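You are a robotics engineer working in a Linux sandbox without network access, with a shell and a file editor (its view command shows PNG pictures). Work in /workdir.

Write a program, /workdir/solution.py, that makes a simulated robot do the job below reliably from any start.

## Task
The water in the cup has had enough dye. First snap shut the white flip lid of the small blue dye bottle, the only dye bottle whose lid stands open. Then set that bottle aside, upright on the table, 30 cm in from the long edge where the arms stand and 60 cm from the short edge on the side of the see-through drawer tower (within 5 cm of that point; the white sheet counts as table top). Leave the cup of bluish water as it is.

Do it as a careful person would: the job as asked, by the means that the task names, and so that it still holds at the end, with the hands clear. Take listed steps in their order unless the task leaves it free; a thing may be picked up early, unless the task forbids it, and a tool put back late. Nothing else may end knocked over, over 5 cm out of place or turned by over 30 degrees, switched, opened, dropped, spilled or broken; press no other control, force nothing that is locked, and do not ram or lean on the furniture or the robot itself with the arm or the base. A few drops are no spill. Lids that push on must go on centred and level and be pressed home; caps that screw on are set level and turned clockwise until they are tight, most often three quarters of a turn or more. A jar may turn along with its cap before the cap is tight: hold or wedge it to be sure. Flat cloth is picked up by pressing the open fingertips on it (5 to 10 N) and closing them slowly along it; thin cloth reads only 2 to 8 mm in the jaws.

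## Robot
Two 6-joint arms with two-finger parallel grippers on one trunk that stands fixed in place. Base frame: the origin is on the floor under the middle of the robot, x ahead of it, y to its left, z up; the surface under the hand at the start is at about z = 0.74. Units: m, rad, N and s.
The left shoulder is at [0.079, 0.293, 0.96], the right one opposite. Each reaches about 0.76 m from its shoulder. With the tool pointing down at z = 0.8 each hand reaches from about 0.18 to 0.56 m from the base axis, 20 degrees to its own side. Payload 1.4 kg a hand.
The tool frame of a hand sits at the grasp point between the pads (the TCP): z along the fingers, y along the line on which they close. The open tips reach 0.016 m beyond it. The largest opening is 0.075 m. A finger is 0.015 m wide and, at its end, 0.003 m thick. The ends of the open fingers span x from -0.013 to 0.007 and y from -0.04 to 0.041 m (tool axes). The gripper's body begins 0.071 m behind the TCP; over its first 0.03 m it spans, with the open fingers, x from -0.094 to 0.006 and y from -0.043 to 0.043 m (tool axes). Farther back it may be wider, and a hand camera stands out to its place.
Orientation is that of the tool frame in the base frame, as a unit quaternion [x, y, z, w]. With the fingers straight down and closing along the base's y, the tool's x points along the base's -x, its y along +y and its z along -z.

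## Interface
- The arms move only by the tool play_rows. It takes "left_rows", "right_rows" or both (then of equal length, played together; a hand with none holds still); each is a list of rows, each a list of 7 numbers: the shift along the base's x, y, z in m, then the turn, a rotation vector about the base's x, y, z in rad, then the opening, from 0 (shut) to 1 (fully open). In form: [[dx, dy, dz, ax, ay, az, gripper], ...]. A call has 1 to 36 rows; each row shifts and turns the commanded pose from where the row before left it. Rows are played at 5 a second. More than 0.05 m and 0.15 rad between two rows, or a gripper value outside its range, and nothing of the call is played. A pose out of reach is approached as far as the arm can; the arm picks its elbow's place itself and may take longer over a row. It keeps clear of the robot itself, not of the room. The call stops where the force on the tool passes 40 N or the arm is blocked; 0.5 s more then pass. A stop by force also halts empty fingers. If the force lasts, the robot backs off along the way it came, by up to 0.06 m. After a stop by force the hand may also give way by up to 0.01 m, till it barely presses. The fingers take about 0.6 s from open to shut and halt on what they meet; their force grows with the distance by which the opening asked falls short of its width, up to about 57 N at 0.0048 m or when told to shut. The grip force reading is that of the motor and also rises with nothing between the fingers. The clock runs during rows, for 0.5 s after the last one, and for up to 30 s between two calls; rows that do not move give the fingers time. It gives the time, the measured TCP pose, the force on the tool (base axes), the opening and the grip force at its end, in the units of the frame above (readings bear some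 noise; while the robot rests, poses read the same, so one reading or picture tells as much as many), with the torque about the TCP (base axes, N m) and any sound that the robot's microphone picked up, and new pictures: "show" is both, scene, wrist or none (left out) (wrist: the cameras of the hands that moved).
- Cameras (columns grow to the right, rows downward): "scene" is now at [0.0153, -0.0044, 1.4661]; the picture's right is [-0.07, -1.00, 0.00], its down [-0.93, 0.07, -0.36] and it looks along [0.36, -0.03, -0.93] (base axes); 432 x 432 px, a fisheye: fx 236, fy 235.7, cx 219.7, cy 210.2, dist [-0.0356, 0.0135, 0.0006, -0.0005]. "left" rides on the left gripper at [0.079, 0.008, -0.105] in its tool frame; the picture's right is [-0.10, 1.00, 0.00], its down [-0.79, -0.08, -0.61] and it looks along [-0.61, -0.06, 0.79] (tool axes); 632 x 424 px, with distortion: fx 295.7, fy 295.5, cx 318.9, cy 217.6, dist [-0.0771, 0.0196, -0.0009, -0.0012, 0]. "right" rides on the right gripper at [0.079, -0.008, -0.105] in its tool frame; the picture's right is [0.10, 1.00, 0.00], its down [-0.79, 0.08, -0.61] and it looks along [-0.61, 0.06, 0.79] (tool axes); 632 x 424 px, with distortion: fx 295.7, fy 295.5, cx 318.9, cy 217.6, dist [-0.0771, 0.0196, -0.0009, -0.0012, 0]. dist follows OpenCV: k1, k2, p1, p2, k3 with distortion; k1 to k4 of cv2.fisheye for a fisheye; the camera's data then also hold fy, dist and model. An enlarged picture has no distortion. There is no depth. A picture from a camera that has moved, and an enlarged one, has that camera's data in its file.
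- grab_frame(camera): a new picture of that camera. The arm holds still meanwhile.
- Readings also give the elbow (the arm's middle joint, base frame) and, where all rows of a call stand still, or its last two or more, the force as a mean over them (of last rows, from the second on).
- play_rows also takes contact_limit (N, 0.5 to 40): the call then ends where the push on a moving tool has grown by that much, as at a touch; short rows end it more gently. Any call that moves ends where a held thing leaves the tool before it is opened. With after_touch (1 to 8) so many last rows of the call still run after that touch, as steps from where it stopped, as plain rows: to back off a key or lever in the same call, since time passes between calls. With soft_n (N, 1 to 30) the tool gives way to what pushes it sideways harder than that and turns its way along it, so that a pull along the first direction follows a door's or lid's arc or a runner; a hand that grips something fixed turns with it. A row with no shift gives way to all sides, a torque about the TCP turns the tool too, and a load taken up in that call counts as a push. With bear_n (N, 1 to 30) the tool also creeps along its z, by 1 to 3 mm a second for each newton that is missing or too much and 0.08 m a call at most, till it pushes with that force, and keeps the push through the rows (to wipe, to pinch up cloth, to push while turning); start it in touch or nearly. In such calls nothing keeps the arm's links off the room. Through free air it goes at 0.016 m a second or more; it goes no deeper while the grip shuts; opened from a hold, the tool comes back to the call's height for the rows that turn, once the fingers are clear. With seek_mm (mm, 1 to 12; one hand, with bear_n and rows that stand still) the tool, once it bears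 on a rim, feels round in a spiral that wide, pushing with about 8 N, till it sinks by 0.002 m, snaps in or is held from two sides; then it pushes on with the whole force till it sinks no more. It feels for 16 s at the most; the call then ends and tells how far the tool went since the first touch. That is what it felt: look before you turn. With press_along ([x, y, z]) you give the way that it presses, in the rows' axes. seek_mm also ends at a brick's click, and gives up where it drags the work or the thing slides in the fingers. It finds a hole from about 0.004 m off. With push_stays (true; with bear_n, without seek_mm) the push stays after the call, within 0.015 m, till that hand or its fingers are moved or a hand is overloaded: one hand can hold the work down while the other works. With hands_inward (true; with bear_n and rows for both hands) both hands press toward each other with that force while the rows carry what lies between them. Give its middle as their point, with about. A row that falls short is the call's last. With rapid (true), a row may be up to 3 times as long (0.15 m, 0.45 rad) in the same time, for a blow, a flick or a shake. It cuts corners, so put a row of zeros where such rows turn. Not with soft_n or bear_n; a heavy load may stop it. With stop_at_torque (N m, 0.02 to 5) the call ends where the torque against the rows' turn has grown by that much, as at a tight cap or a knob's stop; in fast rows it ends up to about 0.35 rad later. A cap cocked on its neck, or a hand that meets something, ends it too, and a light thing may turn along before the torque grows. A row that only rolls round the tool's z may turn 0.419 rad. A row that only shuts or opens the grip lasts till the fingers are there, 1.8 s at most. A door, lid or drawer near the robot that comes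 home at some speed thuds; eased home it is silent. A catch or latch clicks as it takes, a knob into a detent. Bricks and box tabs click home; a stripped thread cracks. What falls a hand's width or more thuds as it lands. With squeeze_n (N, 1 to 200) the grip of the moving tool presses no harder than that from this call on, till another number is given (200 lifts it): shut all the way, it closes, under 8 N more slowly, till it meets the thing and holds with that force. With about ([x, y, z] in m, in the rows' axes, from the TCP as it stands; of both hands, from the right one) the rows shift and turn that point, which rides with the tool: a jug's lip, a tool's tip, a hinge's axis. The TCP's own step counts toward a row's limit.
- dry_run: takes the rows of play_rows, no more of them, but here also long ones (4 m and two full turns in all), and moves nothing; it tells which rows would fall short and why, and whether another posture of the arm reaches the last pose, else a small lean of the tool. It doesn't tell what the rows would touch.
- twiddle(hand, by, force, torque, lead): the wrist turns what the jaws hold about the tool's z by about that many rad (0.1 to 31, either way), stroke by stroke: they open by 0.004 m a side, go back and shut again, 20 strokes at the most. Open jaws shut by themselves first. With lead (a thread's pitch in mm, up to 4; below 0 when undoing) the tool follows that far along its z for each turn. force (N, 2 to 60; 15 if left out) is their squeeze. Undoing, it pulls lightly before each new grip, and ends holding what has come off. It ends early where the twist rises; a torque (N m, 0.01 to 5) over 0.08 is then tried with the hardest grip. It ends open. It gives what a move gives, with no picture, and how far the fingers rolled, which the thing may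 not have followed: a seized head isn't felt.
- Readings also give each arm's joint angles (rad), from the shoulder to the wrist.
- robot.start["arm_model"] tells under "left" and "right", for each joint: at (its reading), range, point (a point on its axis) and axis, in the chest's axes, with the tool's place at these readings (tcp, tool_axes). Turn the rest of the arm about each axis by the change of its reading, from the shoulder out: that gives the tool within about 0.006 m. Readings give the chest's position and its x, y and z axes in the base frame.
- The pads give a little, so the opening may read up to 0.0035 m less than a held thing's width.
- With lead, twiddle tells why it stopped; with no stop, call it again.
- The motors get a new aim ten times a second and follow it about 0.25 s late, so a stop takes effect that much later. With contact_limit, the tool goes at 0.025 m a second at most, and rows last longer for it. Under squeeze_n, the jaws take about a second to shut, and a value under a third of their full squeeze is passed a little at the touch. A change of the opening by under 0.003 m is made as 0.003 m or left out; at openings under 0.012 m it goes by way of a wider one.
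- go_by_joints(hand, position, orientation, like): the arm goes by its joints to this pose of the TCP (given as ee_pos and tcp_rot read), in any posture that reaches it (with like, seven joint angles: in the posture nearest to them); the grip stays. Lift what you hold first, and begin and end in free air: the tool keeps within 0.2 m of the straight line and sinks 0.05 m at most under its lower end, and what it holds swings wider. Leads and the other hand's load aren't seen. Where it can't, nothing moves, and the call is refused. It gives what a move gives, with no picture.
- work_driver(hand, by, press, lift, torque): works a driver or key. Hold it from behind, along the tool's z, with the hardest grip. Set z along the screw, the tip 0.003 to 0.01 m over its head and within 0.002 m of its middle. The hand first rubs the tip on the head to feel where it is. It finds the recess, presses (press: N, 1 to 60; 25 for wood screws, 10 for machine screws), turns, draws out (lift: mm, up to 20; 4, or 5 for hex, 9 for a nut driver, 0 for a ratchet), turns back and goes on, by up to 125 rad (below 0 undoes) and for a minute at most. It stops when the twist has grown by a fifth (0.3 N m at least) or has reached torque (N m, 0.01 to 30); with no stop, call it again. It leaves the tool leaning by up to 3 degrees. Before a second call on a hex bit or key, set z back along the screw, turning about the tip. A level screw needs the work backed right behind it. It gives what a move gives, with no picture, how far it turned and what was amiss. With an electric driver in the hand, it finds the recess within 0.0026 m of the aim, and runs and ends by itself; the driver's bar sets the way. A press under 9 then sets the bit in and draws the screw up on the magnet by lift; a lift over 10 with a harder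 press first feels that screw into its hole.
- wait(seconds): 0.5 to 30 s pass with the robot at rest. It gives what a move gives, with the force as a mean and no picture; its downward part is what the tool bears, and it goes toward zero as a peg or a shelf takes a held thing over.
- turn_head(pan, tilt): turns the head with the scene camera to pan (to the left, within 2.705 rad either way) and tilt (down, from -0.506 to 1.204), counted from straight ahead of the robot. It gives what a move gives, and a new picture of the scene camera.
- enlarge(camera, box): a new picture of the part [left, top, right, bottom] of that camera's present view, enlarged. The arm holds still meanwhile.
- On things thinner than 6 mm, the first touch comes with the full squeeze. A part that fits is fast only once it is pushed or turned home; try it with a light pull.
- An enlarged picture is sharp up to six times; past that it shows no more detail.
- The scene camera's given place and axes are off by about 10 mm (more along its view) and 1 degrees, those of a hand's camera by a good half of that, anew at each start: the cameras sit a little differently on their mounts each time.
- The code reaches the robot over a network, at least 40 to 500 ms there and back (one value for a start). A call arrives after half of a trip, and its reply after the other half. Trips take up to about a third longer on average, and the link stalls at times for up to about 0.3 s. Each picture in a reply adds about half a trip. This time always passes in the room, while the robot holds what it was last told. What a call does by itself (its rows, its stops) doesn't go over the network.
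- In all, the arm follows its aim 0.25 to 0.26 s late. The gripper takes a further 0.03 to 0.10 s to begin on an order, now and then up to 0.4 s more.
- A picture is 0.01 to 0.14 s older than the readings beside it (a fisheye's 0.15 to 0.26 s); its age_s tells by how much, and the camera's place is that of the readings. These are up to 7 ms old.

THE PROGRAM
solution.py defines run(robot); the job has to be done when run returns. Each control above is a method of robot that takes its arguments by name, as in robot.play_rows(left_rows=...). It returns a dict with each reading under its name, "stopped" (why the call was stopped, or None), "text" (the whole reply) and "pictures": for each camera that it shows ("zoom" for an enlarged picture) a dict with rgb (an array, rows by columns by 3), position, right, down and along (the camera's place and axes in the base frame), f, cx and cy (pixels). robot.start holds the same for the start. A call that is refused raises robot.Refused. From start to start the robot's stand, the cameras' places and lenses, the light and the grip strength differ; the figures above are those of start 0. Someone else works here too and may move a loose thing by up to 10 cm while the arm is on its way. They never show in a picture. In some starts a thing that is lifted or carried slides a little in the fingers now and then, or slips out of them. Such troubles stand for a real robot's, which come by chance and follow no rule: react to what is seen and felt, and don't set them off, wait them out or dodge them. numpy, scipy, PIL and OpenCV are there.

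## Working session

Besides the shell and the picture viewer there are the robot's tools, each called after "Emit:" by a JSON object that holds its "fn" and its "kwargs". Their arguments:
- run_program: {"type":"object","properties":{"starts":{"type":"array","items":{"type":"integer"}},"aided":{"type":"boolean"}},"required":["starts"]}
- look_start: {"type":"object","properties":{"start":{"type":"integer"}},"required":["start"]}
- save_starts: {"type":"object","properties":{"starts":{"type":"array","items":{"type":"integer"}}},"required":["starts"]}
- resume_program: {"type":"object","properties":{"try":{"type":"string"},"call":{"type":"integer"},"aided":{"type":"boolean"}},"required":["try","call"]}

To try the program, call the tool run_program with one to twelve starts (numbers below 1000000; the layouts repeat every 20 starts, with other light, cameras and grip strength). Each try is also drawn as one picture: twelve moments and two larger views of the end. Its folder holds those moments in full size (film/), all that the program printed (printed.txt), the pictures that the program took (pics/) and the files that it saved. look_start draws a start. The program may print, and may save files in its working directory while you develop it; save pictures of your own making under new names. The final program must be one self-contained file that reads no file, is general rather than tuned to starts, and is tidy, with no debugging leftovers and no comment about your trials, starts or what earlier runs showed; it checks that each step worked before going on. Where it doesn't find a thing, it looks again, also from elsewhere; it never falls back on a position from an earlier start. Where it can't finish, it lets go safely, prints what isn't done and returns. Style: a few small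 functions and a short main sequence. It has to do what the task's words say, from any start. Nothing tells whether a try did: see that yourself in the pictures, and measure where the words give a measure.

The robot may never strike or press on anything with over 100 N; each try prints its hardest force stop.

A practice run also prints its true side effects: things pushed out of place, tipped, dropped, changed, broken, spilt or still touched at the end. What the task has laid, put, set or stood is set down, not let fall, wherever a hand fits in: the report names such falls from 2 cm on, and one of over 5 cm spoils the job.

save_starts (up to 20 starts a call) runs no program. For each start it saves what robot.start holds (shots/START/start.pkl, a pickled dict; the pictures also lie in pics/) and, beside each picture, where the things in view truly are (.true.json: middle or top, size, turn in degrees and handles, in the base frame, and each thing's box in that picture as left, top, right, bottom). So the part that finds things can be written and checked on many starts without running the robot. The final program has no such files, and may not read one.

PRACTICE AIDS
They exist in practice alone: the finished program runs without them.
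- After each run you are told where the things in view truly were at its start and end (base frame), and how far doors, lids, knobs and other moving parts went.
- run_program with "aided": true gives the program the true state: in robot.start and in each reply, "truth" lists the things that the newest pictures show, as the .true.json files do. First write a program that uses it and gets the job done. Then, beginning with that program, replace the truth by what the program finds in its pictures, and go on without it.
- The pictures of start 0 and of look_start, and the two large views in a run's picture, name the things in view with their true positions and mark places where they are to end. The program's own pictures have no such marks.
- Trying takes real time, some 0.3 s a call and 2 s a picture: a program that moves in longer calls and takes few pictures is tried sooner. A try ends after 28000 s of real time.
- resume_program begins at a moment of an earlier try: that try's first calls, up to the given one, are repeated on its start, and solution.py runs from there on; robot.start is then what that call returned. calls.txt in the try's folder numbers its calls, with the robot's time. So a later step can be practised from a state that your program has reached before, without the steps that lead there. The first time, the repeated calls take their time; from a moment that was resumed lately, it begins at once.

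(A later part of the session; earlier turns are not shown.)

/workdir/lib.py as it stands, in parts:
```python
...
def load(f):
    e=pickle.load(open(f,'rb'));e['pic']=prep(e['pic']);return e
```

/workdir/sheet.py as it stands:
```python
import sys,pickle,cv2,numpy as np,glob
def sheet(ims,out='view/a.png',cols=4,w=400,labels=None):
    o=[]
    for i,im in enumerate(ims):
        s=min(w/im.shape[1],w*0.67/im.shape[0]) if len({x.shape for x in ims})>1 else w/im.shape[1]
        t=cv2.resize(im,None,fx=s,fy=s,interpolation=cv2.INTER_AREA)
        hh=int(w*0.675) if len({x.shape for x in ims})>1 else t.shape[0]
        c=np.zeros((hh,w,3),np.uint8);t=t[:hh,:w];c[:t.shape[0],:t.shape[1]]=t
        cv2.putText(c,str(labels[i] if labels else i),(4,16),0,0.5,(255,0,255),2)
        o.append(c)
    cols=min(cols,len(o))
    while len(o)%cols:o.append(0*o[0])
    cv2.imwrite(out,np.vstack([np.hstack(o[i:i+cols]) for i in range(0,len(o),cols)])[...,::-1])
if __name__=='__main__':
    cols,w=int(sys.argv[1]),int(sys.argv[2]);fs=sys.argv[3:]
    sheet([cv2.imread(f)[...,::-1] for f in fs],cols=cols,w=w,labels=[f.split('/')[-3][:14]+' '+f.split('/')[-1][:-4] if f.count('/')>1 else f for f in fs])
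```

Emit:
{"fn": "run_program", "kwargs": {"starts": [2,5,7,1,0,9], "aided": true}}

```text
start 2: the program ran to its end; ended at 792 s after 392 calls; force stops 0; side effects: none; picture: runs/021_start2/film.png
truly, at the start (base frame, m): blue dye lid middle [0.35, 0.049, 0.816], turned to 150.0 degrees (shut 0.0, open 165.0); blue dye bottle middle [0.372, 0.06, 0.775], turned 118.0 degrees; table middle top [0.59, 0.145, 0.74], turned 90.0 degrees; bottle cap middle [0.372, 0.06, 0.805], turned 118.0 degrees; small measuring spoon middle [0.418, 0.241, 0.745], turned 58.0 degrees; plastic cup middle [0.461, 0.128, 0.764], turned 90.0 degrees; rose scent vial middle [0.352, -0.006, 0.768], turned 115.0 degrees; poster board middle [0.486, 0.144, 0.74], its own corners [[0.664, -0.135, 0.74], [0.664, 0.423, 0.74], [0.309, 0.424, 0.74], [0.308, -0.134, 0.74]], 100% lying open; big measuring spoon middle [0.495, 0.232, 0.751], turned 12.0 degrees; vial cap middle [0.375, -0.3, 0.746], turned 90.0 degrees; lamp head middle [0.546, 0.43, 1.025], turned to 0.2 degrees (shut 0.0, open 45.0); red dye bottle middle [0.35, 0.505, 0.774], turned 78.0 degrees; citric acid tub lid middle [0.352, -0.445, 0.824], turned 100.0 degrees; citric acid tub middle [0.352, -0.445, 0.784], turned 100.0 degrees; glass mixing bowl middle [0.515, -0.435, 0.783], turned 90.0 degrees; stir stick middle [0.71, 0.04, 0.741], turned -110.0 degrees
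truly, at the end (base frame, m): blue dye lid middle [0.594, -0.028, 0.816], turned to -0.0 degrees (shut 0.0, open 165.0); blue dye bottle middle [0.593, -0.028, 0.775], turned 107.0 degrees; table middle top [0.59, 0.145, 0.74], turned 90.0 degrees; citric acid tub lid middle [0.352, -0.445, 0.824], turned 100.0 degrees; baking soda tub lid middle [0.358, -0.555, 0.824], turned 110.0 degrees; citric acid tub middle [0.352, -0.445, 0.784], turned 100.0 degrees; baking soda tub middle [0.358, -0.555, 0.784], turned 110.0 degrees; small measuring spoon middle [0.418, 0.241, 0.745], turned 58.0 degrees; vial cap middle [0.375, -0.3, 0.746], turned 90.0 degrees; lamp head middle [0.546, 0.43, 1.025], turned to 0.2 degrees (shut 0.0, open 45.0); glass mixing bowl middle [0.515, -0.435, 0.783], turned 90.0 degrees; plastic cup middle [0.459, 0.124, 0.764], turned 97.0 degrees; big measuring spoon middle [0.495, 0.232, 0.751], turned 12.0 degrees; green dye lid middle [0.35, 0.609, 0.815], turned to -0.0 degrees (shut 0.0, open 165.0); poster board middle [0.486, 0.145, 0.74], its own corners [[0.664, -0.135, 0.74], [0.664, 0.423, 0.74], [0.309, 0.424, 0.74], [0.308, -0.134, 0.74]], 100% lying open; rose scent vial middle [0.352, -0.006, 0.768], turned 115.0 degrees
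truly, parts that move: blue dye lid turns from 0 (shut) to 165 (open) degrees: 150 at the start, -0 to 165 on the way, -0 at the end; lamp head turns from 0 (shut) to 45 (open) degrees: 0.2 at the start, 0.2 to 0.2 on the way, 0.2 at the end; red dye lid turns from 0 (shut) to 165 (open) degrees: -0 at the start, -0 to -0 on the way, -0 at the end; yellow dye lid turns from 0 (shut) to 165 (open) degrees: -0 at the start, -0 to -0 on the way, -0 at the end; green dye lid turns from 0 (shut) to 165 (open) degrees: -0 at the start, -0 to -0 on the way, -0 at the end
the lid did not click shut
the lid did not click shut
the lid did not click shut

start 5: the program ran to its end; ended at 356 s after 180 calls; force stops 0; side effects: none; picture: runs/021_start5/film.png
truly, at the start (base frame, m): blue dye lid middle [0.35, 0.049, 0.816], turned to 150.0 degrees (shut 0.0, open 165.0); blue dye bottle middle [0.372, 0.06, 0.775], turned 118.0 degrees; table middle top [0.59, 0.145, 0.74], turned 90.0 degrees; bottle cap middle [0.372, 0.06, 0.805], turned 118.0 degrees; rose scent vial middle [0.352, -0.006, 0.768], turned 115.0 degrees; small measuring spoon middle [0.418, 0.241, 0.745], turned 58.0 degrees; plastic cup middle [0.461, 0.128, 0.764], turned 90.0 degrees; vial cap middle [0.375, -0.3, 0.746], turned 90.0 degrees; poster board middle [0.486, 0.144, 0.74], its own corners [[0.664, -0.135, 0.74], [0.664, 0.423, 0.74], [0.309, 0.424, 0.74], [0.308, -0.134, 0.74]], 100% lying open; big measuring spoon middle [0.495, 0.232, 0.751], turned 12.0 degrees; lamp head middle [0.546, 0.43, 1.025], turned to 0.2 degrees (shut 0.0, open 45.0); red dye lid middle [0.35, 0.505, 0.815], turned to -0.0 degrees (shut 0.0, open 165.0); bottle cap middle [0.35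, 0.505, 0.805], turned 78.0 degrees; red dye bottle middle [0.35, 0.505, 0.774], turned 78.0 degrees; citric acid tub lid middle [0.352, -0.445, 0.824], turned 100.0 degrees; yellow dye lid middle [0.358, 0.557, 0.815], turned to -0.0 degrees (shut 0.0, open 165.0)
truly, at the end (base frame, m): blue dye lid middle [0.6, -0.023, 0.816], turned to -0.0 degrees (shut 0.0, open 165.0); blue dye bottle middle [0.6, -0.023, 0.775], turned 114.0 degrees; table middle top [0.59, 0.145, 0.74], turned 90.0 degrees; citric acid tub lid middle [0.352, -0.445, 0.824], turned 100.0 degrees; baking soda tub lid middle [0.358, -0.555, 0.824], turned 110.0 degrees; citric acid tub middle [0.352, -0.445, 0.784], turned 100.0 degrees; baking soda tub middle [0.358, -0.555, 0.784], turned 110.0 degrees; small measuring spoon middle [0.418, 0.241, 0.745], turned 58.0 degrees; vial cap middle [0.375, -0.3, 0.746], turned 90.0 degrees; lamp head middle [0.546, 0.43, 1.025], turned to 0.2 degrees (shut 0.0, open 45.0); glass mixing bowl middle [0.515, -0.435, 0.783], turned 90.0 degrees; plastic cup middle [0.461, 0.128, 0.764], turned 90.0 degrees; big measuring spoon middle [0.495, 0.232, 0.751], turned 12.0 degrees; green dye lid middle [0.35, 0.609, 0.815], turned to -0.0 degrees (shut 0.0, open 165.0); poster board middle [0.486, 0.144, 0.74], its own corners [[0.664, -0.135, 0.74], [0.664, 0.423, 0.74], [0.309, 0.424, 0.74], [0.308, -0.134, 0.74]], 100% lying open; green dye bottle middle [0.35, 0.609, 0.774], turned 96.0 degrees
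truly, parts that move: blue dye lid turns from 0 (shut) to 165 (open) degrees: 150 at the start, -0 to 150.6 on the way, -0 at the end; lamp head turns from 0 (shut) to 45 (open) degrees: 0.2 at the start, 0.2 to 0.2 on the way, 0.2 at the end; red dye lid turns from 0 (shut) to 165 (open) degrees: -0 at the start, -0 to -0 on the way, -0 at the end; yellow dye lid turns from 0 (shut) to 165 (open) degrees: -0 at the start, -0 to -0 on the way, -0 at the end; green dye lid turns from 0 (shut) to 165 (open) degrees: -0 at the start, -0 to -0 on the way, -0 at the end

start 7: the program ran to its end; ended at 374 s after 206 calls; force stops 0; side effects: dye cup was pushed out of place; dye cup was to be left alone; picture: runs/021_start7/film.png
truly, at the start (base frame, m): blue dye lid middle [0.35, 0.049, 0.816], turned to 150.0 degrees (shut 0.0, open 165.0); blue dye bottle middle [0.372, 0.06, 0.775], turned 118.0 degrees; table middle top [0.59, 0.145, 0.74], turned 90.0 degrees; rose scent vial middle [0.352, -0.005, 0.768], turned 115.0 degrees; bottle cap middle [0.372, 0.06, 0.805], turned 118.0 degrees; small measuring spoon middle [0.418, 0.241, 0.745], turned 58.0 degrees; vial cap middle [0.375, -0.3, 0.746], turned 90.0 degrees; plastic cup middle [0.461, 0.128, 0.764], turned 90.0 degrees; poster board middle [0.486, 0.145, 0.74], its own corners [[0.664, -0.134, 0.74], [0.664, 0.423, 0.74], [0.309, 0.424, 0.74], [0.308, -0.134, 0.74]], 100% lying open; big measuring spoon middle [0.495, 0.232, 0.751], turned 12.0 degrees; lamp head middle [0.546, 0.43, 1.025], turned to 0.2 degrees (shut 0.0, open 45.0); red dye lid middle [0.35, 0.505, 0.815], turned to -0.0 degrees (shut 0.0, open 165.0); bottle cap middle [0.35, 0.505, 0.805], turned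 78.0 degrees; red dye bottle middle [0.35, 0.505, 0.774], turned 78.0 degrees; citric acid tub middle [0.352, -0.445, 0.784], turned 100.0 degrees; yellow dye lid middle [0.358, 0.557, 0.815], turned to -0.0 degrees (shut 0.0, open 165.0)
truly, at the end (base frame, m): blue dye lid middle [0.6, -0.005, 0.816], turned to -0.0 degrees (shut 0.0, open 165.0); blue dye bottle middle [0.599, -0.006, 0.775], turned 133.0 degrees; table middle top [0.59, 0.145, 0.74], turned 90.0 degrees; citric acid tub lid middle [0.352, -0.445, 0.824], turned 100.0 degrees; baking soda tub lid middle [0.358, -0.555, 0.824], turned 110.0 degrees; citric acid tub middle [0.352, -0.445, 0.784], turned 100.0 degrees; baking soda tub middle [0.358, -0.555, 0.784], turned 110.0 degrees; small measuring spoon middle [0.418, 0.241, 0.745], turned 58.0 degrees; vial cap middle [0.375, -0.3, 0.746], turned 90.0 degrees; lamp head middle [0.546, 0.43, 1.025], turned to 0.2 degrees (shut 0.0, open 45.0); glass mixing bowl middle [0.515, -0.435, 0.783], turned 90.0 degrees; yellow dye bottle middle [0.358, 0.557, 0.774], turned 87.0 degrees; big measuring spoon middle [0.495, 0.232, 0.751], turned 11.0 degrees; green dye lid middle [0.35, 0.609, 0.815], turned to -0.0 degrees (shut 0.0, open 165.0); poster board middle [0.486, 0.145, 0.74], its own corners [[0.663, -0.135, 0.74], [0.665, 0.423, 0.74], [0.309, 0.424, 0.74], [0.308, -0.134, 0.74]], 100% lying open; green dye bottle middle [0.35, 0.609, 0.774], turned 96.0 degrees
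truly, parts that move: blue dye lid turns from 0 (shut) to 165 (open) degrees: 150 at the start, -0 to 151.2 on the way, -0 at the end; lamp head turns from 0 (shut) to 45 (open) degrees: 0.2 at the start, 0.2 to 0.2 on the way, 0.2 at the end; red dye lid turns from 0 (shut) to 165 (open) degrees: -0 at the start, -0 to -0 on the way, -0 at the end; yellow dye lid turns from 0 (shut) to 165 (open) degrees: -0 at the start, -0 to -0 on the way, -0 at the end; green dye lid turns from 0 (shut) to 165 (open) degrees: -0 at the start, -0 to -0 on the way, -0 at the end
the right hand was stopped: stopped in row 18 (right hand): the held thing left the tool; the commanded pose is now the measured one
the right hand was stopped: stopped in row 8 (right hand): the held thing left the tool; the commanded pose is now the measured one

start 1: the program ran to its end; ended at 359 s after 168 calls; force stops 0; side effects: none; picture: runs/021_start1/film.png
truly, at the start (base frame, m): blue dye lid middle [0.3, -0.001, 0.816], turned to 150.0 degrees (shut 0.0, open 165.0); blue dye bottle middle [0.322, 0.01, 0.775], turned 118.0 degrees; table middle top [0.54, 0.095, 0.74], turned 90.0 degrees; bottle cap middle [0.322, 0.01, 0.805], turned 118.0 degrees; plastic cup middle [0.411, 0.078, 0.764], turned 90.0 degrees; small measuring spoon middle [0.368, 0.191, 0.745], turned 58.0 degrees; rose scent vial middle [0.302, -0.056, 0.768], turned 115.0 degrees; poster board middle [0.436, 0.094, 0.74], its own corners [[0.614, -0.185, 0.74], [0.614, 0.373, 0.74], [0.259, 0.374, 0.74], [0.258, -0.184, 0.74]], 100% lying open; big measuring spoon middle [0.445, 0.182, 0.751], turned 12.0 degrees; lamp head middle [0.496, 0.38, 1.025], turned to 0.2 degrees (shut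 0.0, open 45.0); vial cap middle [0.325, -0.35, 0.746], turned 90.0 degrees; red dye bottle middle [0.3, 0.455, 0.774], turned 78.0 degrees; stir stick middle [0.66, -0.01, 0.741], turned -110.0 degrees; citric acid tub lid middle [0.302, -0.495, 0.824], turned 100.0 degrees; citric acid tub middle [0.302, -0.495, 0.784], turned 100.0 degrees; spare cup middle [0.72, 0.11, 0.763], turned 90.0 degrees
truly, at the end (base frame, m): blue dye lid middle [0.555, -0.06, 0.816], turned to -0.0 degrees (shut 0.0, open 165.0); blue dye bottle middle [0.555, -0.06, 0.775], turned 118.0 degrees; table middle top [0.54, 0.095, 0.74], turned 90.0 degrees; citric acid tub lid middle [0.302, -0.495, 0.824], turned 100.0 degrees; citric acid tub middle [0.302, -0.495, 0.784], turned 100.0 degrees; baking soda tub lid middle [0.308, -0.605, 0.824], turned 110.0 degrees; red dye lid middle [0.3, 0.455, 0.815], turned to -0.0 degrees (shut 0.0, open 165.0); baking soda tub middle [0.308, -0.605, 0.784], turned 110.0 degrees; lamp head middle [0.496, 0.38, 1.025], turned to 0.2 degrees (shut 0.0, open 45.0); red dye bottle middle [0.3, 0.455, 0.774], turned 78.0 degrees; vial cap middle [0.325, -0.35, 0.746], turned 90.0 degrees; yellow dye lid middle [0.308, 0.507, 0.815], turned to -0.0 degrees (shut 0.0, open 165.0); small measuring spoon middle [0.368, 0.191, 0.745], turned 58.0 degrees; glass mixing bowl middle [0.465, -0.485, 0.783], turned 90.0 degrees; yellow dye bottle middle [0.308, 0.507, 0.774], turned 87.0 degrees; green dye bottle middle [0.3, 0.559, 0.774], turned 96.0 degrees
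truly, parts that move: blue dye lid turns from 0 (shut) to 165 (open) degrees: 150 at the start, -0 to 150.5 on the way, -0 at the end; lamp head turns from 0 (shut) to 45 (open) degrees: 0.2 at the start, 0.2 to 0.2 on the way, 0.2 at the end; lamp button slides from 0 (shut) to 2 (open) mm: -0 at the start, -0 to -0 on the way, -0 at the end; red dye lid turns from 0 (shut) to 165 (open) degrees: -0 at the start, -0 to -0 on the way, -0 at the end; yellow dye lid turns from 0 (shut) to 165 (open) degrees: -0 at the start, -0 to -0 on the way, -0 at the end; green dye lid turns from 0 (shut) to 165 (open) degrees: -0 at the start, -0 to -0 on the way, -0 at the end

start 0: the program ran to its end; ended at 471 s after 272 calls; force stops 0; side effects: none; picture: runs/021_start0/film.png
truly, at the start (base frame, m): blue dye lid middle [0.3, 0.049, 0.816], turned to 150.0 degrees (shut 0.0, open 165.0); blue dye bottle middle [0.322, 0.06, 0.775], turned 118.0 degrees; table middle top [0.54, 0.145, 0.74], turned 90.0 degrees; bottle cap middle [0.322, 0.06, 0.805], turned 118.0 degrees; plastic cup middle [0.411, 0.128, 0.764], turned 90.0 degrees; small measuring spoon middle [0.368, 0.241, 0.745], turned 58.0 degrees; poster board middle [0.436, 0.144, 0.74], its own corners [[0.614, -0.135, 0.74], [0.614, 0.423, 0.74], [0.259, 0.424, 0.74], [0.258, -0.134, 0.74]], 100% lying open; rose scent vial middle [0.302, -0.006, 0.768], turned 115.0 degrees; big measuring spoon middle [0.445, 0.232, 0.751], turned 12.0 degrees; vial cap middle [0.325, -0.3, 0.746], turned 90.0 degrees; stir stick middle [0.66, 0.04, 0.741], turned -110.0 degrees; citric acid tub lid middle [0.302, -0.445, 0.824], turned 100.0 degrees; spare cup middle [0.72, 0.16, 0.763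], turned 90.0 degrees; citric acid tub middle [0.302, -0.445, 0.784], turned 100.0 degrees; spare cup middle [0.735, 0.26, 0.763], turned 90.0 degrees
truly, at the end (base frame, m): blue dye lid middle [0.262, 0.104, 0.821], turned to 123.5 degrees (shut 0.0, open 165.0); blue dye bottle middle [0.264, 0.126, 0.775], turned 175.0 degrees; table middle top [0.54, 0.145, 0.74], turned 90.0 degrees; citric acid tub lid middle [0.302, -0.445, 0.824], turned 100.0 degrees; baking soda tub lid middle [0.308, -0.555, 0.824], turned 110.0 degrees; citric acid tub middle [0.302, -0.445, 0.784], turned 100.0 degrees; baking soda tub middle [0.308, -0.555, 0.784], turned 110.0 degrees; bottle cap middle [0.264, 0.126, 0.805], turned 175.0 degrees; red dye lid middle [0.3, 0.505, 0.815], turned to -0.0 degrees (shut 0.0, open 165.0); small measuring spoon middle [0.368, 0.241, 0.745], turned 58.0 degrees; vial cap middle [0.325, -0.3, 0.746], turned 90.0 degrees; glass mixing bowl middle [0.465, -0.435, 0.783], turned 90.0 degrees; red dye bottle middle [0.3, 0.505, 0.774], turned 78.0 degrees; big measuring spoon middle [0.445, 0.232, 0.751], turned 12.0 degrees; plastic cup middle [0.414, 0.125, 0.764], turned 93.0 degrees; yellow dye bottle middle [0.308, 0.557, 0.774], turned 87.0 degrees
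truly, parts that move: blue dye lid turns from 0 (shut) to 165 (open) degrees: 150 at the start, 89.3 to 157.5 on the way, 123.5 at the end; red dye lid turns from 0 (shut) to 165 (open) degrees: -0 at the start, -0 to -0 on the way, -0 at the end; yellow dye lid turns from 0 (shut) to 165 (open) degrees: -0 at the start, -0 to -0 on the way, -0 at the end; green dye lid turns from 0 (shut) to 165 (open) degrees: -0 at the start, -0 to -0 on the way, -0 at the end; lamp button slides from 0 (shut) to 2 (open) mm: -0 at the start, -0 to -0 on the way, -0 at the end
the lid did not click shut
the lid did not click shut
the left hand did not get hold of the bottle
the lid did not click shut
Not done: the lid is not shut and the bottle is not set aside.

start 9: the program crashed; ended at 33 s after 19 calls; force stops 0; side effects: none; picture: runs/021_start9/film.png
truly, at the start (base frame, m): blue dye lid middle [0.35, 0.049, 0.816], turned to 150.0 degrees (shut 0.0, open 165.0); blue dye bottle middle [0.372, 0.06, 0.775], turned 118.0 degrees; table middle top [0.59, 0.145, 0.74], turned 90.0 degrees; rose scent vial middle [0.352, -0.006, 0.768], turned 115.0 degrees; bottle cap middle [0.372, 0.06, 0.805], turned 118.0 degrees; plastic cup middle [0.461, 0.128, 0.764], turned 90.0 degrees; vial cap middle [0.375, -0.3, 0.746], turned 90.0 degrees; small measuring spoon middle [0.418, 0.241, 0.745], turned 58.0 degrees; poster board middle [0.486, 0.144, 0.74], its own corners [[0.664, -0.135, 0.74], [0.664, 0.423, 0.74], [0.309, 0.424, 0.74], [0.308, -0.134, 0.74]], 100% lying open; big measuring spoon middle [0.495, 0.232, 0.751], turned 12.0 degrees; citric acid tub lid middle [0.352, -0.445, 0.824], turned 100.0 degrees; lamp head middle [0.546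, 0.43, 1.025], turned to 0.2 degrees (shut 0.0, open 45.0); citric acid tub middle [0.352, -0.445, 0.784], turned 100.0 degrees; red dye lid middle [0.35, 0.505, 0.815], turned to -0.0 degrees (shut 0.0, open 165.0); red dye bottle middle [0.35, 0.505, 0.774], turned 78.0 degrees; glass mixing bowl middle [0.515, -0.435, 0.783], turned 90.0 degrees
truly, at the end (base frame, m): blue dye lid middle [0.35, 0.049, 0.816], turned to 150.0 degrees (shut 0.0, open 165.0); blue dye bottle middle [0.372, 0.06, 0.775], turned 118.0 degrees; table middle top [0.59, 0.145, 0.74], turned 90.0 degrees; bottle cap middle [0.372, 0.06, 0.805], turned 118.0 degrees; rose scent vial middle [0.352, -0.006, 0.768], turned 115.0 degrees; plastic cup middle [0.461, 0.128, 0.764], turned 90.0 degrees; poster board middle [0.486, 0.144, 0.74], its own corners [[0.664, -0.135, 0.74], [0.664, 0.423, 0.74], [0.309, 0.424, 0.74], [0.308, -0.134, 0.74]], 100% lying open; small measuring spoon middle [0.418, 0.241, 0.745], turned 58.0 degrees; big measuring spoon middle [0.495, 0.232, 0.751], turned 12.0 degrees; red dye lid middle [0.35, 0.505, 0.815], turned to -0.0 degrees (shut 0.0, open 165.0); bottle cap middle [0.35, 0.505, 0.805], turned 78.0 degrees; red dye bottle middle [0.35, 0.505, 0.774], turned 78.0 degrees; yellow dye lid middle [0.358, 0.557, 0.815], turned to -0.0 degrees (shut 0.0, open 165.0); bottle cap middle [0.358, 0.557, 0.805], turned 87.0 degrees; lamp head middle [0.546, 0.43, 1.025], turned to 0.2 degrees (shut 0.0, open 45.0); stir stick middle [0.71, 0.04, 0.741], turned -110.0 degrees
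truly, parts that move: blue dye lid turns from 0 (shut) to 165 (open) degrees: 150 at the start, 150 to 150 on the way, 150 at the end; lamp head turns from 0 (shut) to 45 (open) degrees: 0.2 at the start, 0.2 to 0.2 on the way, 0.2 at the end; red dye lid turns from 0 (shut) to 165 (open) degrees: -0 at the start, -0 to -0 on the way, -0 at the end; yellow dye lid turns from 0 (shut) to 165 (open) degrees: -0 at the start, -0 to -0 on the way, -0 at the end
Traceback (most recent call last):
  File "solution.py", line 695, in run
    prelude(*team)  # dbg
    ~~~~~~~^^^^^^^
  File "solution.py", line 510, in prelude
    carry(right,pose,np.r_[m,0]*MM);withdraw(right)
    ~~~~~^^^^^^^^^^^^^^^^^^^^^^^^^^
  File "solution.py", line 628, in carry
    pose = take_body(hand, pose, tool(np.degrees(np.arctan2(leftward, ahead)), CARRY_LEAN))
  File "solution.py", line 606, in take_body
    pose = hand.look(pose)
  File "solution.py", line 452, in look
    raise Failure(f'the {self.side} hand does not see the bottle where it was')
<run_path>.Failure: the right hand does not see the bottle where it was
```

```bash
cd /workdir && sed -n '/PRELUDE/,$p' runs/021_start2/dbg.txt | grep -v '^blue\|^calib\|^table\|  step\|^shut/' | cut -c1-170 | awk '/^press/{n++; if(n%5!=1) next} {print}' | head -70
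```

```text
PRELUDE done (90, -40) (150.1, ([0.461, 0.026, 0.775], 0, 117.0), None)
5 scene  at [468.  24. 799.] [ -1.   0. 207. 168.] 0.64 
fetch [-85.  55.   0.]
6 right [56.1 45.3 52.2] at [448.  39. 824.] [  2.   1. 205. 168.] 0.54 (150.1, ([0.461, 0.026, 0.775], 0, 117.0), ([0.46, 0.128], 79.0))
7 right [24.6 13.5  0.7] at [447.  35. 824.] [  3.   0. 197. 158.] 0.57 (150.1, ([0.461, 0.026, 0.775], 0, 117.0), ([0.46, 0.128], 79.0))
8 right [ -6.2  -4.5 -47.1] at [446.  32. 823.] [  3.  -1. 198. 158.] 0.54 (150.1, ([0.461, 0.026, 0.775], 0, 117.0), ([0.46, 0.128], 79.0))
9 right [ -7.5   4.  -47.8] at [359.  96. 849.] [  2.   2. 203. 160.] 0.54 (151.6, ([0.373, 0.087, 0.798], 1, 118.0), ([0.46, 0.128], 79.0))
10 scene  at [379.  93. 805.] [ -1.  -0. 208. 152.] 0.69 
11 left [-30.3 -77.8  30.7] at [376.  91. 817.] [ -1.   1. 206. 151.] 0.67 (151.6, ([0.378, 0.094, 0.775], 0, 117.0), ([0.459, 0.128], 79.0))
12 left [ 0.6  0.4 27.6] at [376.  92. 817.] [ -1.   1. 207. 151.] 0.5 (151.6, ([0.378, 0.094, 0.775], 0, 117.0), ([0.459, 0.128], 79.0))
13 left [ 0.8  1.  -9.5] at [377.  93. 818.] [ -1.   1. 207. 151.] 0.51 (151.6, ([0.378, 0.094, 0.775], 0, 117.0), ([0.459, 0.128], 79.0))
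14 right [50.  36.8 19.5] at [365. 106. 840.] [  4.   0. 208. 152.] 0.69 (151.6, ([0.378, 0.094, 0.777], 1, 117.0), ([0.458, 0.127], 77.0))
15 right [56.1  0.3  2.8] at [365. 105. 840.] [  4.   0. 208. 152.] 0.67 (151.7, ([0.378, 0.094, 0.777], 1, 117.0), ([0.458, 0.127], 77.0))
16 right [12.4 -0.  19.6] at [372. 109. 837.] [  3.  -1. 208. 152.] 0.65 (134.5, ([0.382, 0.099, 0.775], 0, 116.0), ([0.458, 0.127], 77.0))
press [-1.8 -1.5  1.5] [374.8 106.6 847.9] [ 0.7  3.6 -1.6]
press [-0.8  1.   1.9] [376.1 108.2 838.9] [-0.6  1.9 -5.1]
press [-1.6 -1.1  3. ] [377.4 109.7 830. ] [-1.9  0.4 -8.6]
17 scene  at [384.  98. 806.] [ -1.  -0. 207. 150.] 0.66 
18 left [-30.  -79.9  31.2] at [381.  96. 817.] [ -1.   1. 204. 148.] 0.66 (150.0, ([0.383, 0.099, 0.775], 0, 116.0), ([0.456, 0.126], 82.0))
19 left [ 1.4  0.9 27.4] at [381.  97. 817.] [ -1.   1. 206. 148.] 0.52 (150.0, ([0.383, 0.099, 0.775], 0, 116.0), ([0.456, 0.126], 82.0))
20 left [ 1.5  1.  -8.8] at [383.  99. 817.] [ -1.   1. 205. 148.] 0.54 (150.0, ([0.383, 0.099, 0.775], 0, 116.0), ([0.456, 0.126], 82.0))
21 right [46.2 35.7 18.1] at [370. 110. 841.] [  4.   0. 207. 150.] 0.64 (150.0, ([0.383, 0.098, 0.778], 1, 116.0), ([0.454, 0.126], 82.0))
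22 right [54.8  0.1  2.6] at [371. 110. 842.] [  4.   0. 207. 150.] 0.64 (150.0, ([0.384, 0.098, 0.778], 1, 116.0), ([0.454, 0.126], 77.0))
23 right [11.6  0.9 21.1] at [378. 112. 836.] [  3.  -1. 207. 150.] 0.58 (115.1, ([0.387, 0.103, 0.775], 0, 115.0), ([0.456, 0.121], 68.0))
press [-1.8 -2.5  1.5] [379.8 110.5 844.3] [ 1.8  4.3 -0.8]
press [-2.2 -1.   1.7] [381.9 111.2 834.4] [-0.2  3.6 -3.4]
press [-1.3 -1.   2.7] [384.7 114.7 829.2] [ -3.1   0.1 -10.7]
24 scene  at [391. 102. 805.] [ -1.  -0. 206. 148.] 0.73 
25 left [-27.2 -75.2  31.6] at [386. 100. 817.] [ -1.   1. 204. 147.] 0.67 (147.7, ([0.388, 0.103, 0.775], 0, 115.0), ([0.458, 0.122], 83.0))
26 left [ 0.2  0.9 27.7] at [387. 101. 817.] [ -1.   1. 205. 147.] 0.54 (147.7, ([0.388, 0.103, 0.775], 0, 115.0), ([0.458, 0.122], 83.0))
27 left [ 0.6  1.  -9.7] at [388. 102. 817.] [ -1.   1. 205. 147.] 0.55 (147.7, ([0.388, 0.103, 0.775], 0, 115.0), ([0.458, 0.122], 83.0))
28 right [45.7 35.9 17.5] at [375. 114. 840.] [  4.   0. 206. 148.] 0.62 (147.7, ([0.387, 0.103, 0.777], 1, 115.0), ([0.458, 0.122], 83.0))
29 right [54.6 -1.   4.2] at [375. 114. 841.] [  5.   0. 206. 148.] 0.54 (147.8, ([0.388, 0.103, 0.777], 1, 115.0), ([0.458, 0.122], 83.0))
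30 right [ 7.8 -1.9 22. ] at [381. 114. 836.] [  3.  -0. 206. 148.] 0.59 (104.4, ([0.39, 0.105, 0.775], 0, 114.0), ([0.458, 0.122], 83.0))
press [-0.6 -0.8  1.9] [384.2 113.4 845. ] [-0.8  3.6 -3.5]
press [-1.3  0.   1.3] [385.8 113.9 833.9] [-2.5  3.2 -4.9]
press [-2.  -2.3  3.1] [389.1 118.1 830.1] [ -5.8  -1.  -13.6]
31 scene  at [394. 106. 806.] [ -1.  -0. 205. 147.] 0.72 
32 left [-30.7 -77.3  30.3] at [390. 103. 817.] [ -1.   1. 202. 146.] 0.7 (146.7, ([0.392, 0.106, 0.775], 0, 113.0), ([0.458, 0.123], 82.0))
33 left [ 0.1  1.  27.7] at [391. 104. 817.] [ -1.   1. 203. 146.] 0.54 (146.7, ([0.392, 0.106, 0.775], 0, 113.0), ([0.458, 0.123], 82.0))
34 left [ 1.5  0.5 -8.9] at [392. 105. 817.] [ -1.   1. 203. 146.] 0.6 (146.7, ([0.392, 0.106, 0.775], 0, 113.0), ([0.458, 0.123], 82.0))
35 right [47.7 36.2 16.1] at [380. 117. 842.] [  4.   0. 205. 147.] 0.62 (146.7, ([0.393, 0.106, 0.778], 1, 113.0), ([0.458, 0.123], 82.0))
36 right [55.1  0.9  2.6] at [380. 117. 842.] [  5.  -0. 205. 147.] 0.57 (146.7, ([0.393, 0.106, 0.778], 1, 113.0), ([0.458, 0.123], 82.0))
37 right [ 7.8  0.  21.4] at [385. 117. 837.] [  3.  -1. 205. 147.] 0.6 (78.5, ([0.396, 0.108, 0.775], 0, 112.0), ([0.458, 0.123], 82.0))
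press [-2.3 -1.3  1.9] [389.  116.4 845. ] [-1.1  3.  -4.9]
  >> right 695.8 {'heard': 'click'} None
38 scene  at [402. 109. 802.] [ -1.   0. 205.  -0.] 0.73 
way [ 203. -151.    0.]
39 right [59.1 42.1 55. ] at [382. 127. 823.] [  2.   2. 205.   4.] 0.65 (-0.0, ([0.398, 0.109, 0.775], 0, 111.0), ([0.458, 0.124], 84.0))
40 right [26.7  3.8 -4.8] at [381. 120. 826.] [  4.   1. 205.  -1.] 0.64 (-0.0, ([0.398, 0.109, 0.775], 0, 111.0), ([0.458, 0.124], 84.0))
41 right [ -4.2  -2.4 -46.2] at [383. 117. 825.] [  3.   0. 205.  -4.] 0.66 (-0.0, ([0.398, 0.109, 0.775], 0, 111.0), ([0.458, 0.124], 84.0))
42 right [ -7.2   4.8 -45.8] at [581. -29. 851.] [  4.   0. 205.  -6.] 0.63 (-0.0, ([0.592, -0.029, 0.802], 2, 107.0), ([0.463, 0.124], 90.0))
43 scene  at [599. -31. 807.] [ -0.   0. 205.  -0.] 0.76 
way [ 1. -9.  0.]
```

```bash
cd /workdir && sed -n '/PRELUDE/,$p' runs/021_start0/dbg.txt | grep -v '^blue\|^calib\|^table\|  step\|^shut/' | cut -c1-220 | awk '/^press/{n++; if(n%7!=1) next} {print}' | head -30; echo; cat runs/021_start9/dbg.txt | tail -4 | cut -c1-170
```

```text
PRELUDE done (-45, 70) (151.5, ([0.28, 0.13, 0.775], 0, 131.0), ([0.411, 0.128], 90.0))
5 scene  at [346. -11. 696.] [ -2.  -3. 210.  19.] 0.47 
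6 scene  at [347. -11. 695.] [ -2.  -2. 210.  20.] 0.46 
7 scene  at [601.   6. 821.] [  0.  10. 147. 135.] 0.13 
8 scene  at [285. 128. 819.] [ -1.   1. 220. 155.] 0.61 
9 left [-29.8 -70.9  36.6] at [281. 130. 812.] [  0.  -3. 222. 153.] 0.6 (151.5, ([0.28, 0.13, 0.775], 0, 131.0), ([0.411, 0.128], 90.0))
10 left [-3.3 -2.6 26.8] at [279. 127. 812.] [  0.  -3. 221. 153.] 0.53 (151.5, ([0.28, 0.13, 0.775], 0, 131.0), ([0.411, 0.128], 90.0))
11 left [-0.7  0.4 -7.9] at [277. 127. 811.] [  0.  -3. 221. 153.] 0.49 (151.5, ([0.28, 0.13, 0.775], 0, 131.0), ([0.411, 0.128], 90.0))
12 right [54.4 37.5 17.5] at [267. 143. 839.] [  3.   2. 220. 155.] 0.74 (151.5, ([0.279, 0.13, 0.776], 1, 131.0), ([0.411, 0.128], 90.0))
13 right [51.5  0.5  3.4] at [265. 141. 839.] [  3.   2. 220. 155.] 0.69 (151.5, ([0.28, 0.13, 0.776], 1, 131.0), ([0.411, 0.128], 90.0))
14 right [ 7.7  2.1 19.5] at [267. 145. 836.] [  3.   1. 220. 155.] 0.65 (145.8, ([0.281, 0.133, 0.775], 0, 131.0), ([0.411, 0.128], 90.0))
press [-1.8 -1.9  0.8] [267.8 145.  848.8] [ 2.5  1.4 -1.2]
press [0.2 0.3 2.4] [271.  148.1 835.8] [-0.7 -1.7 -5.7]
15 scene  at [288. 131. 816.] [ -1.   1. 219. 150.] 0.6 
16 left [-29.5 -71.3  35.6] at [282. 133. 812.] [  0.  -2. 220. 148.] 0.63 (145.8, ([0.281, 0.133, 0.775], 0, 130.0), ([0.411, 0.128], 90.0))
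17 left [-2.1 -2.1 28.3] at [281. 130. 811.] [  0.  -2. 220. 148.] 0.53 (145.8, ([0.281, 0.133, 0.775], 0, 130.0), ([0.411, 0.128], 90.0))
18 left [-1.4  0.3 -8.9] at [279. 130. 811.] [  0.  -2. 219. 148.] 0.5 (145.8, ([0.281, 0.133, 0.775], 0, 130.0), ([0.411, 0.128], 90.0))
19 right [52.6 37.9 17.2] at [268. 147. 840.] [  3.   1. 219. 150.] 0.72 (145.8, ([0.281, 0.134, 0.776], 0, 130.0), ([0.411, 0.128], 90.0))
20 right [52.1 -0.5  3.4] at [266. 144. 840.] [  3.   2. 219. 150.] 0.65 (145.8, ([0.281, 0.133, 0.777], 0, 130.0), ([0.411, 0.128], 90.0))
21 right [ 8.1  0.6 20.9] at [268. 149. 836.] [  3.   1. 219. 150.] 0.57 (89.3, ([0.282, 0.136, 0.775], 0, 129.0), ([0.411, 0.128], 90.0))
press [-1.9 -1.1  1.2] [267.9 148.6 849.6] [ 2.5  0.7 -0.7]
press [-0.5  1.4  3.9] [272.1 154.8 841.4] [ -1.7  -5.6 -10. ]
22 scene  at [297. 146. 761.] [ -3.   3. 219.  30.] 0.65 
23 left [-68.2 -40.   42.6] at [272. 135. 803.] [  1.  -2. 258.  21.] 0.53 (97.2, ([0.27, 0.137, 0.775], 0, -173.0), ([0.411, 0.128], 81.0))
24 left [ 3.5  3.4 29.3] at [270. 138. 803.] [  1.  -2. 258.  21.] 0.32 (97.2, ([0.27, 0.137, 0.775], 0, -173.0), ([0.411, 0.128], 81.0))
25 left [  2.6   0.5 -10. ] at [269. 140. 804.] [  1.  -2. 258.  21.] 0.28 (97.2, ([0.27, 0.137, 0.775], 0, -173.0), ([0.411, 0.128], 81.0))
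26 scene  at [287. 132. 767.] [ -2.   2. 219.  27.] 0.69 
27 left [-58.6 -52.5  36.8] at [264. 123. 811.] [  0.  -3. 243.  21.] 0.55 (97.2, ([0.263, 0.124, 0.775], 0, 174.0), ([0.411, 0.128], 81.0))
28 left [ 0.2 -0.8 27.6] at [264. 124. 811.] [  0.  -3. 243.  21.] 0.53 (97.2, ([0.263, 0.124, 0.775], 0, 174.0), ([0.411, 0.128], 81.0))
29 left [ 1.2 -0.9 -9.5] at [262. 125. 811.] [  0.  -3. 243.  21.] 0.53 (97.2, ([0.263, 0.124, 0.775], 0, 174.0), ([0.411, 0.128], 81.0))

blueness [ 0.15 -0.08]
table 0.76 0.47 0.0 0.294 -0.632
1 right [81.7 58.6 82.9] at [382.  83. 783.] [ -1.   2. 203. 145.] 0.57 (150.0, ([0.372, 0.06, 0.775], 0, 118.0), ([0.461, 0.128], 90.0))
2 right [ 15.9   2.5 -10.3] at [380.  70. 798.] [  0.   1. 206. 152.] 0.29 (150.0, ([0.372, 0.06, 0.775], 0, 118.0), ([0.461, 0.128], 90.0))
```

```bash
cd /workdir && for s in 2 0 7 5 1 9; do echo $s $(grep '^calib' runs/021_start$s/dbg.txt | tr '\n' ';'); done; sed -n '/PRELUDE/,$p' runs/021_start7/dbg.txt | grep -v '^blue\|^calib\|^table\|  step\|^shut/\|^press' | cut -c1-170 | tail -22; python3 sheet.py 4 300 runs/021_start9/fit001.jpg runs/021_start9/fit002.jpg runs/021_start2/fit005.jpg runs/021_start2/fit007.jpg runs/021_start2/fit016.jpg runs/021_start0/fit005.jpg runs/021_start0/fit022.jpg runs/021_start0/fit023.jpg
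```

```text
2 calib left [ 0.1 -1.2 -2.8] 0.69;calib right [ 5.3 6.6 -6.1] 0.5;calib right [ 5.3 6.4 -5.6] 0.48;calib left [-0.5 0.2 0.6] 0.69;calib right [0. 0. 0.] 0.48;calib right [ 0.5 -0.3 0.3] 0.47;
0 calib left [ 2. -0.1 -5.4] 0.68;calib right [ 11. 5.5 -10.9] 0.49;calib right [ 10.8 5.7 -10.6] 0.47;calib left [-0.1 -0. -0.1] 0.68;calib right [-0.1 -0.1 0.4] 0.49;calib right [-0.1 -0.2 0.4] 0.47;
7 calib left [ 6.8 2.9 -4.1] 0.66;calib right [-0.8 3.1 3.3] 0.6;calib left [ 0.5 0. -0.2] 0.64;calib right [-0. -0.2 0.4] 0.61;
5 calib left [-4.3 0.3 4.4] 0.68;calib right [-7.6 -1. 6. ] 0.51;calib left [-0. -0.3 -0. ] 0.69;calib right [-0.2 -0.2 -0.2] 0.51;
1 calib left [ 0.8 -0.4 2. ] 0.64;calib right [1.4 2.3 0.9] 0.65;calib left [ 1. -0. -3.1] 0.62;calib right [-0.3 0.3 -0.2] 0.66;
9 calib left [1.7 1.8 7.3] 0.69;calib right [ 1.4 -7.4 4.8] 0.56;
18 right [ -6.2   0.4 -48.4] at [378. 172. 822.] [  2.  -0. 219.   3.] 0.63 (-0.0, ([0.384, 0.158, 0.775], 0, 135.0), ([0.455, 0.127], 48.0))
  >> right 233.2 {'stopped in row 18 (right hand)': 'the held thing left the tool; the commanded pose is now the measured one'} stopped in row 18 (right hand): the held t
19 scene  at [446. 112. 853.] [ -1.  -7. 219. -23.] 0.28 
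20 scene  at [282. 220. 811.] [  2.   1. 219.  14.] 0.18 
21 scene  at [496. 114. 777.] [ -0. -13. 219.  14.] 0.28 
22 scene  at [294. 280. 784.] [  4.   5. 219.  26.] 0.19 
23 scene  at [303.  -3. 834.] [ -1.   1. 219.  -0.] 0.24 
24 scene  at [468. 217. 853.] [  2.  -2. 219. -11.] 0.26 
25 scene  at [532.  48. 803.] [  1.   2. 219.  -3.] 0.77 
way [ 65. -53.   0.]
26 right [80.3  2.6 52.6] at [535.  59. 818.] [  1.  -0. 219.   4.] 0.67 (-0.0, ([0.533, 0.042, 0.775], 0, 137.0), ([0.519, 0.117], 121.0))
27 right [25.9 -1.5  0.8] at [531.  57. 819.] [  2.  -1. 219.   2.] 0.68 (-0.0, ([0.533, 0.042, 0.775], 0, 137.0), ([0.519, 0.117], 121.0))
28 right [ -5.8  -0.6 -47.1] at [531.  54. 818.] [  1.  -1. 219.   2.] 0.67 (-0.0, ([0.533, 0.042, 0.775], 0, 137.0), ([0.519, 0.132], 125.0))
  >> right 298.5 {'stopped in row 8 (right hand)': 'the held thing left the tool; the commanded pose is now the measured one'} stopped in row 8 (right hand): the held thi
29 scene  at [578.   9. 807.] [  1.   2. 219.  -3.] 0.64 
way [ 15. -15.   0.]
30 right [73.4 -7.8 52.2] at [584.  14. 821.] [  1.  -2. 219.  -1.] 0.77 (-0.0, ([0.583, 0.004, 0.775], 0, 132.0), ([0.519, 0.133], 131.0))
31 right [32.1 -1.6 -3.7] at [580.  15. 820.] [  2.  -2. 219.  -0.] 0.75 (-0.0, ([0.583, 0.004, 0.775], 0, 132.0), ([0.519, 0.133], 131.0))
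32 right [ -3.1   3.1 -46.5] at [579.  16. 818.] [  1.  -2. 219.   3.] 0.61 (-0.0, ([0.583, 0.004, 0.775], 0, 132.0), ([0.519, 0.133], 131.0))
33 right [ -0.7   3.3 -51.8] at [596.   3. 846.] [  1.  -1. 219.   5.] 0.6 (-0.0, ([0.597, -0.006, 0.802], 0, 133.0), ([0.519, 0.133], 131.0))
34 scene  at [599.   0. 802.] [  1.   2. 219.  -2.] 0.7 
way [-2. -5.  0.]
```

View /workdir/view/a.png

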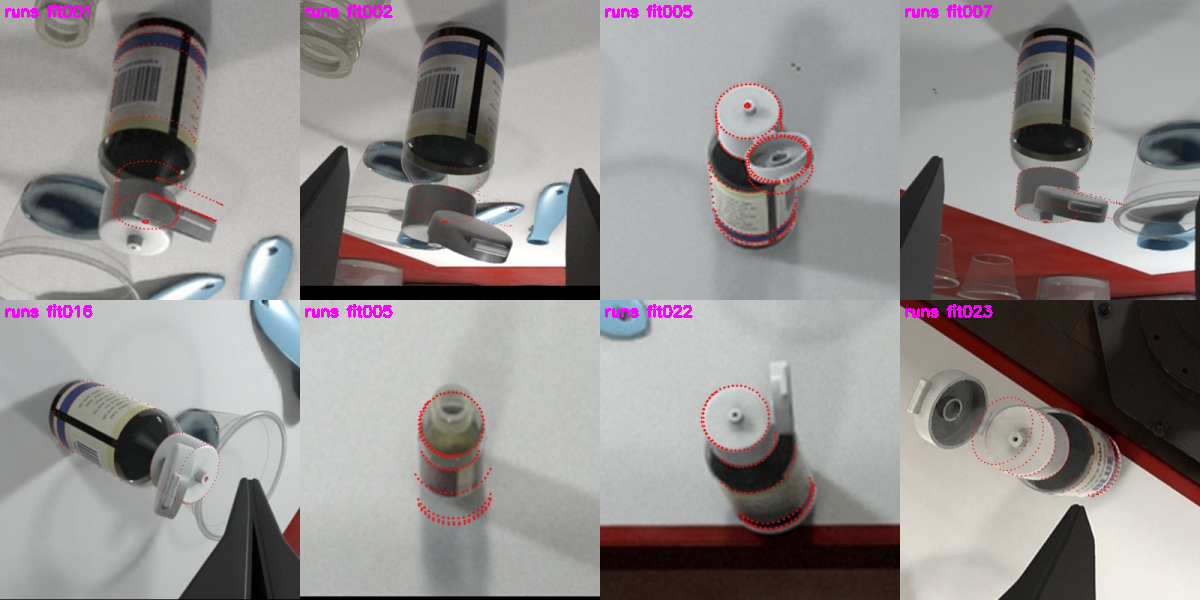

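```bash
cd /workdir && cat > t22.py <<'EOF'
import glob,pickle,sys,numpy as np,cv2
tiles=[]
for d in sorted([x for r in sys.argv[1:] for x in glob.glob(f'runs/{r}_*')],key=lambda d:int(d.split('start')[1])):
    V=[]
    for f in sorted(glob.glob(d+'/look*.pkl')):
        e=pickle.load(open(f,'rb'))
        if e['side']=='scene' and e.get('view'):V.append(e['view']['rgb'])
    if len(V)<2:continue
    a,b=[cv2.GaussianBlur(v.astype(np.float32),(0,0),1.2) for v in (V[0],V[-1])]
    diff=np.abs(a-b).max(2)
    t=(V[-1]*0.45).astype(np.uint8);t[diff>18]=(0,255,0)
    t=cv2.resize(t[90:290,20:420],(300,150),interpolation=cv2.INTER_AREA)[...,::-1].copy();cv2.putText(t,d[9:],(2,12),0,0.45,(255,255,255))
    tiles.append(t)
while len(tiles)%4:tiles.append(np.zeros_like(tiles[0]))
cv2.imwrite('view/a.png',np.vstack([np.hstack(tiles[i:i+4]) for i in range(0,len(tiles),4)]))
EOF
python3 t22.py 019 020
```

```text
(no output)
```

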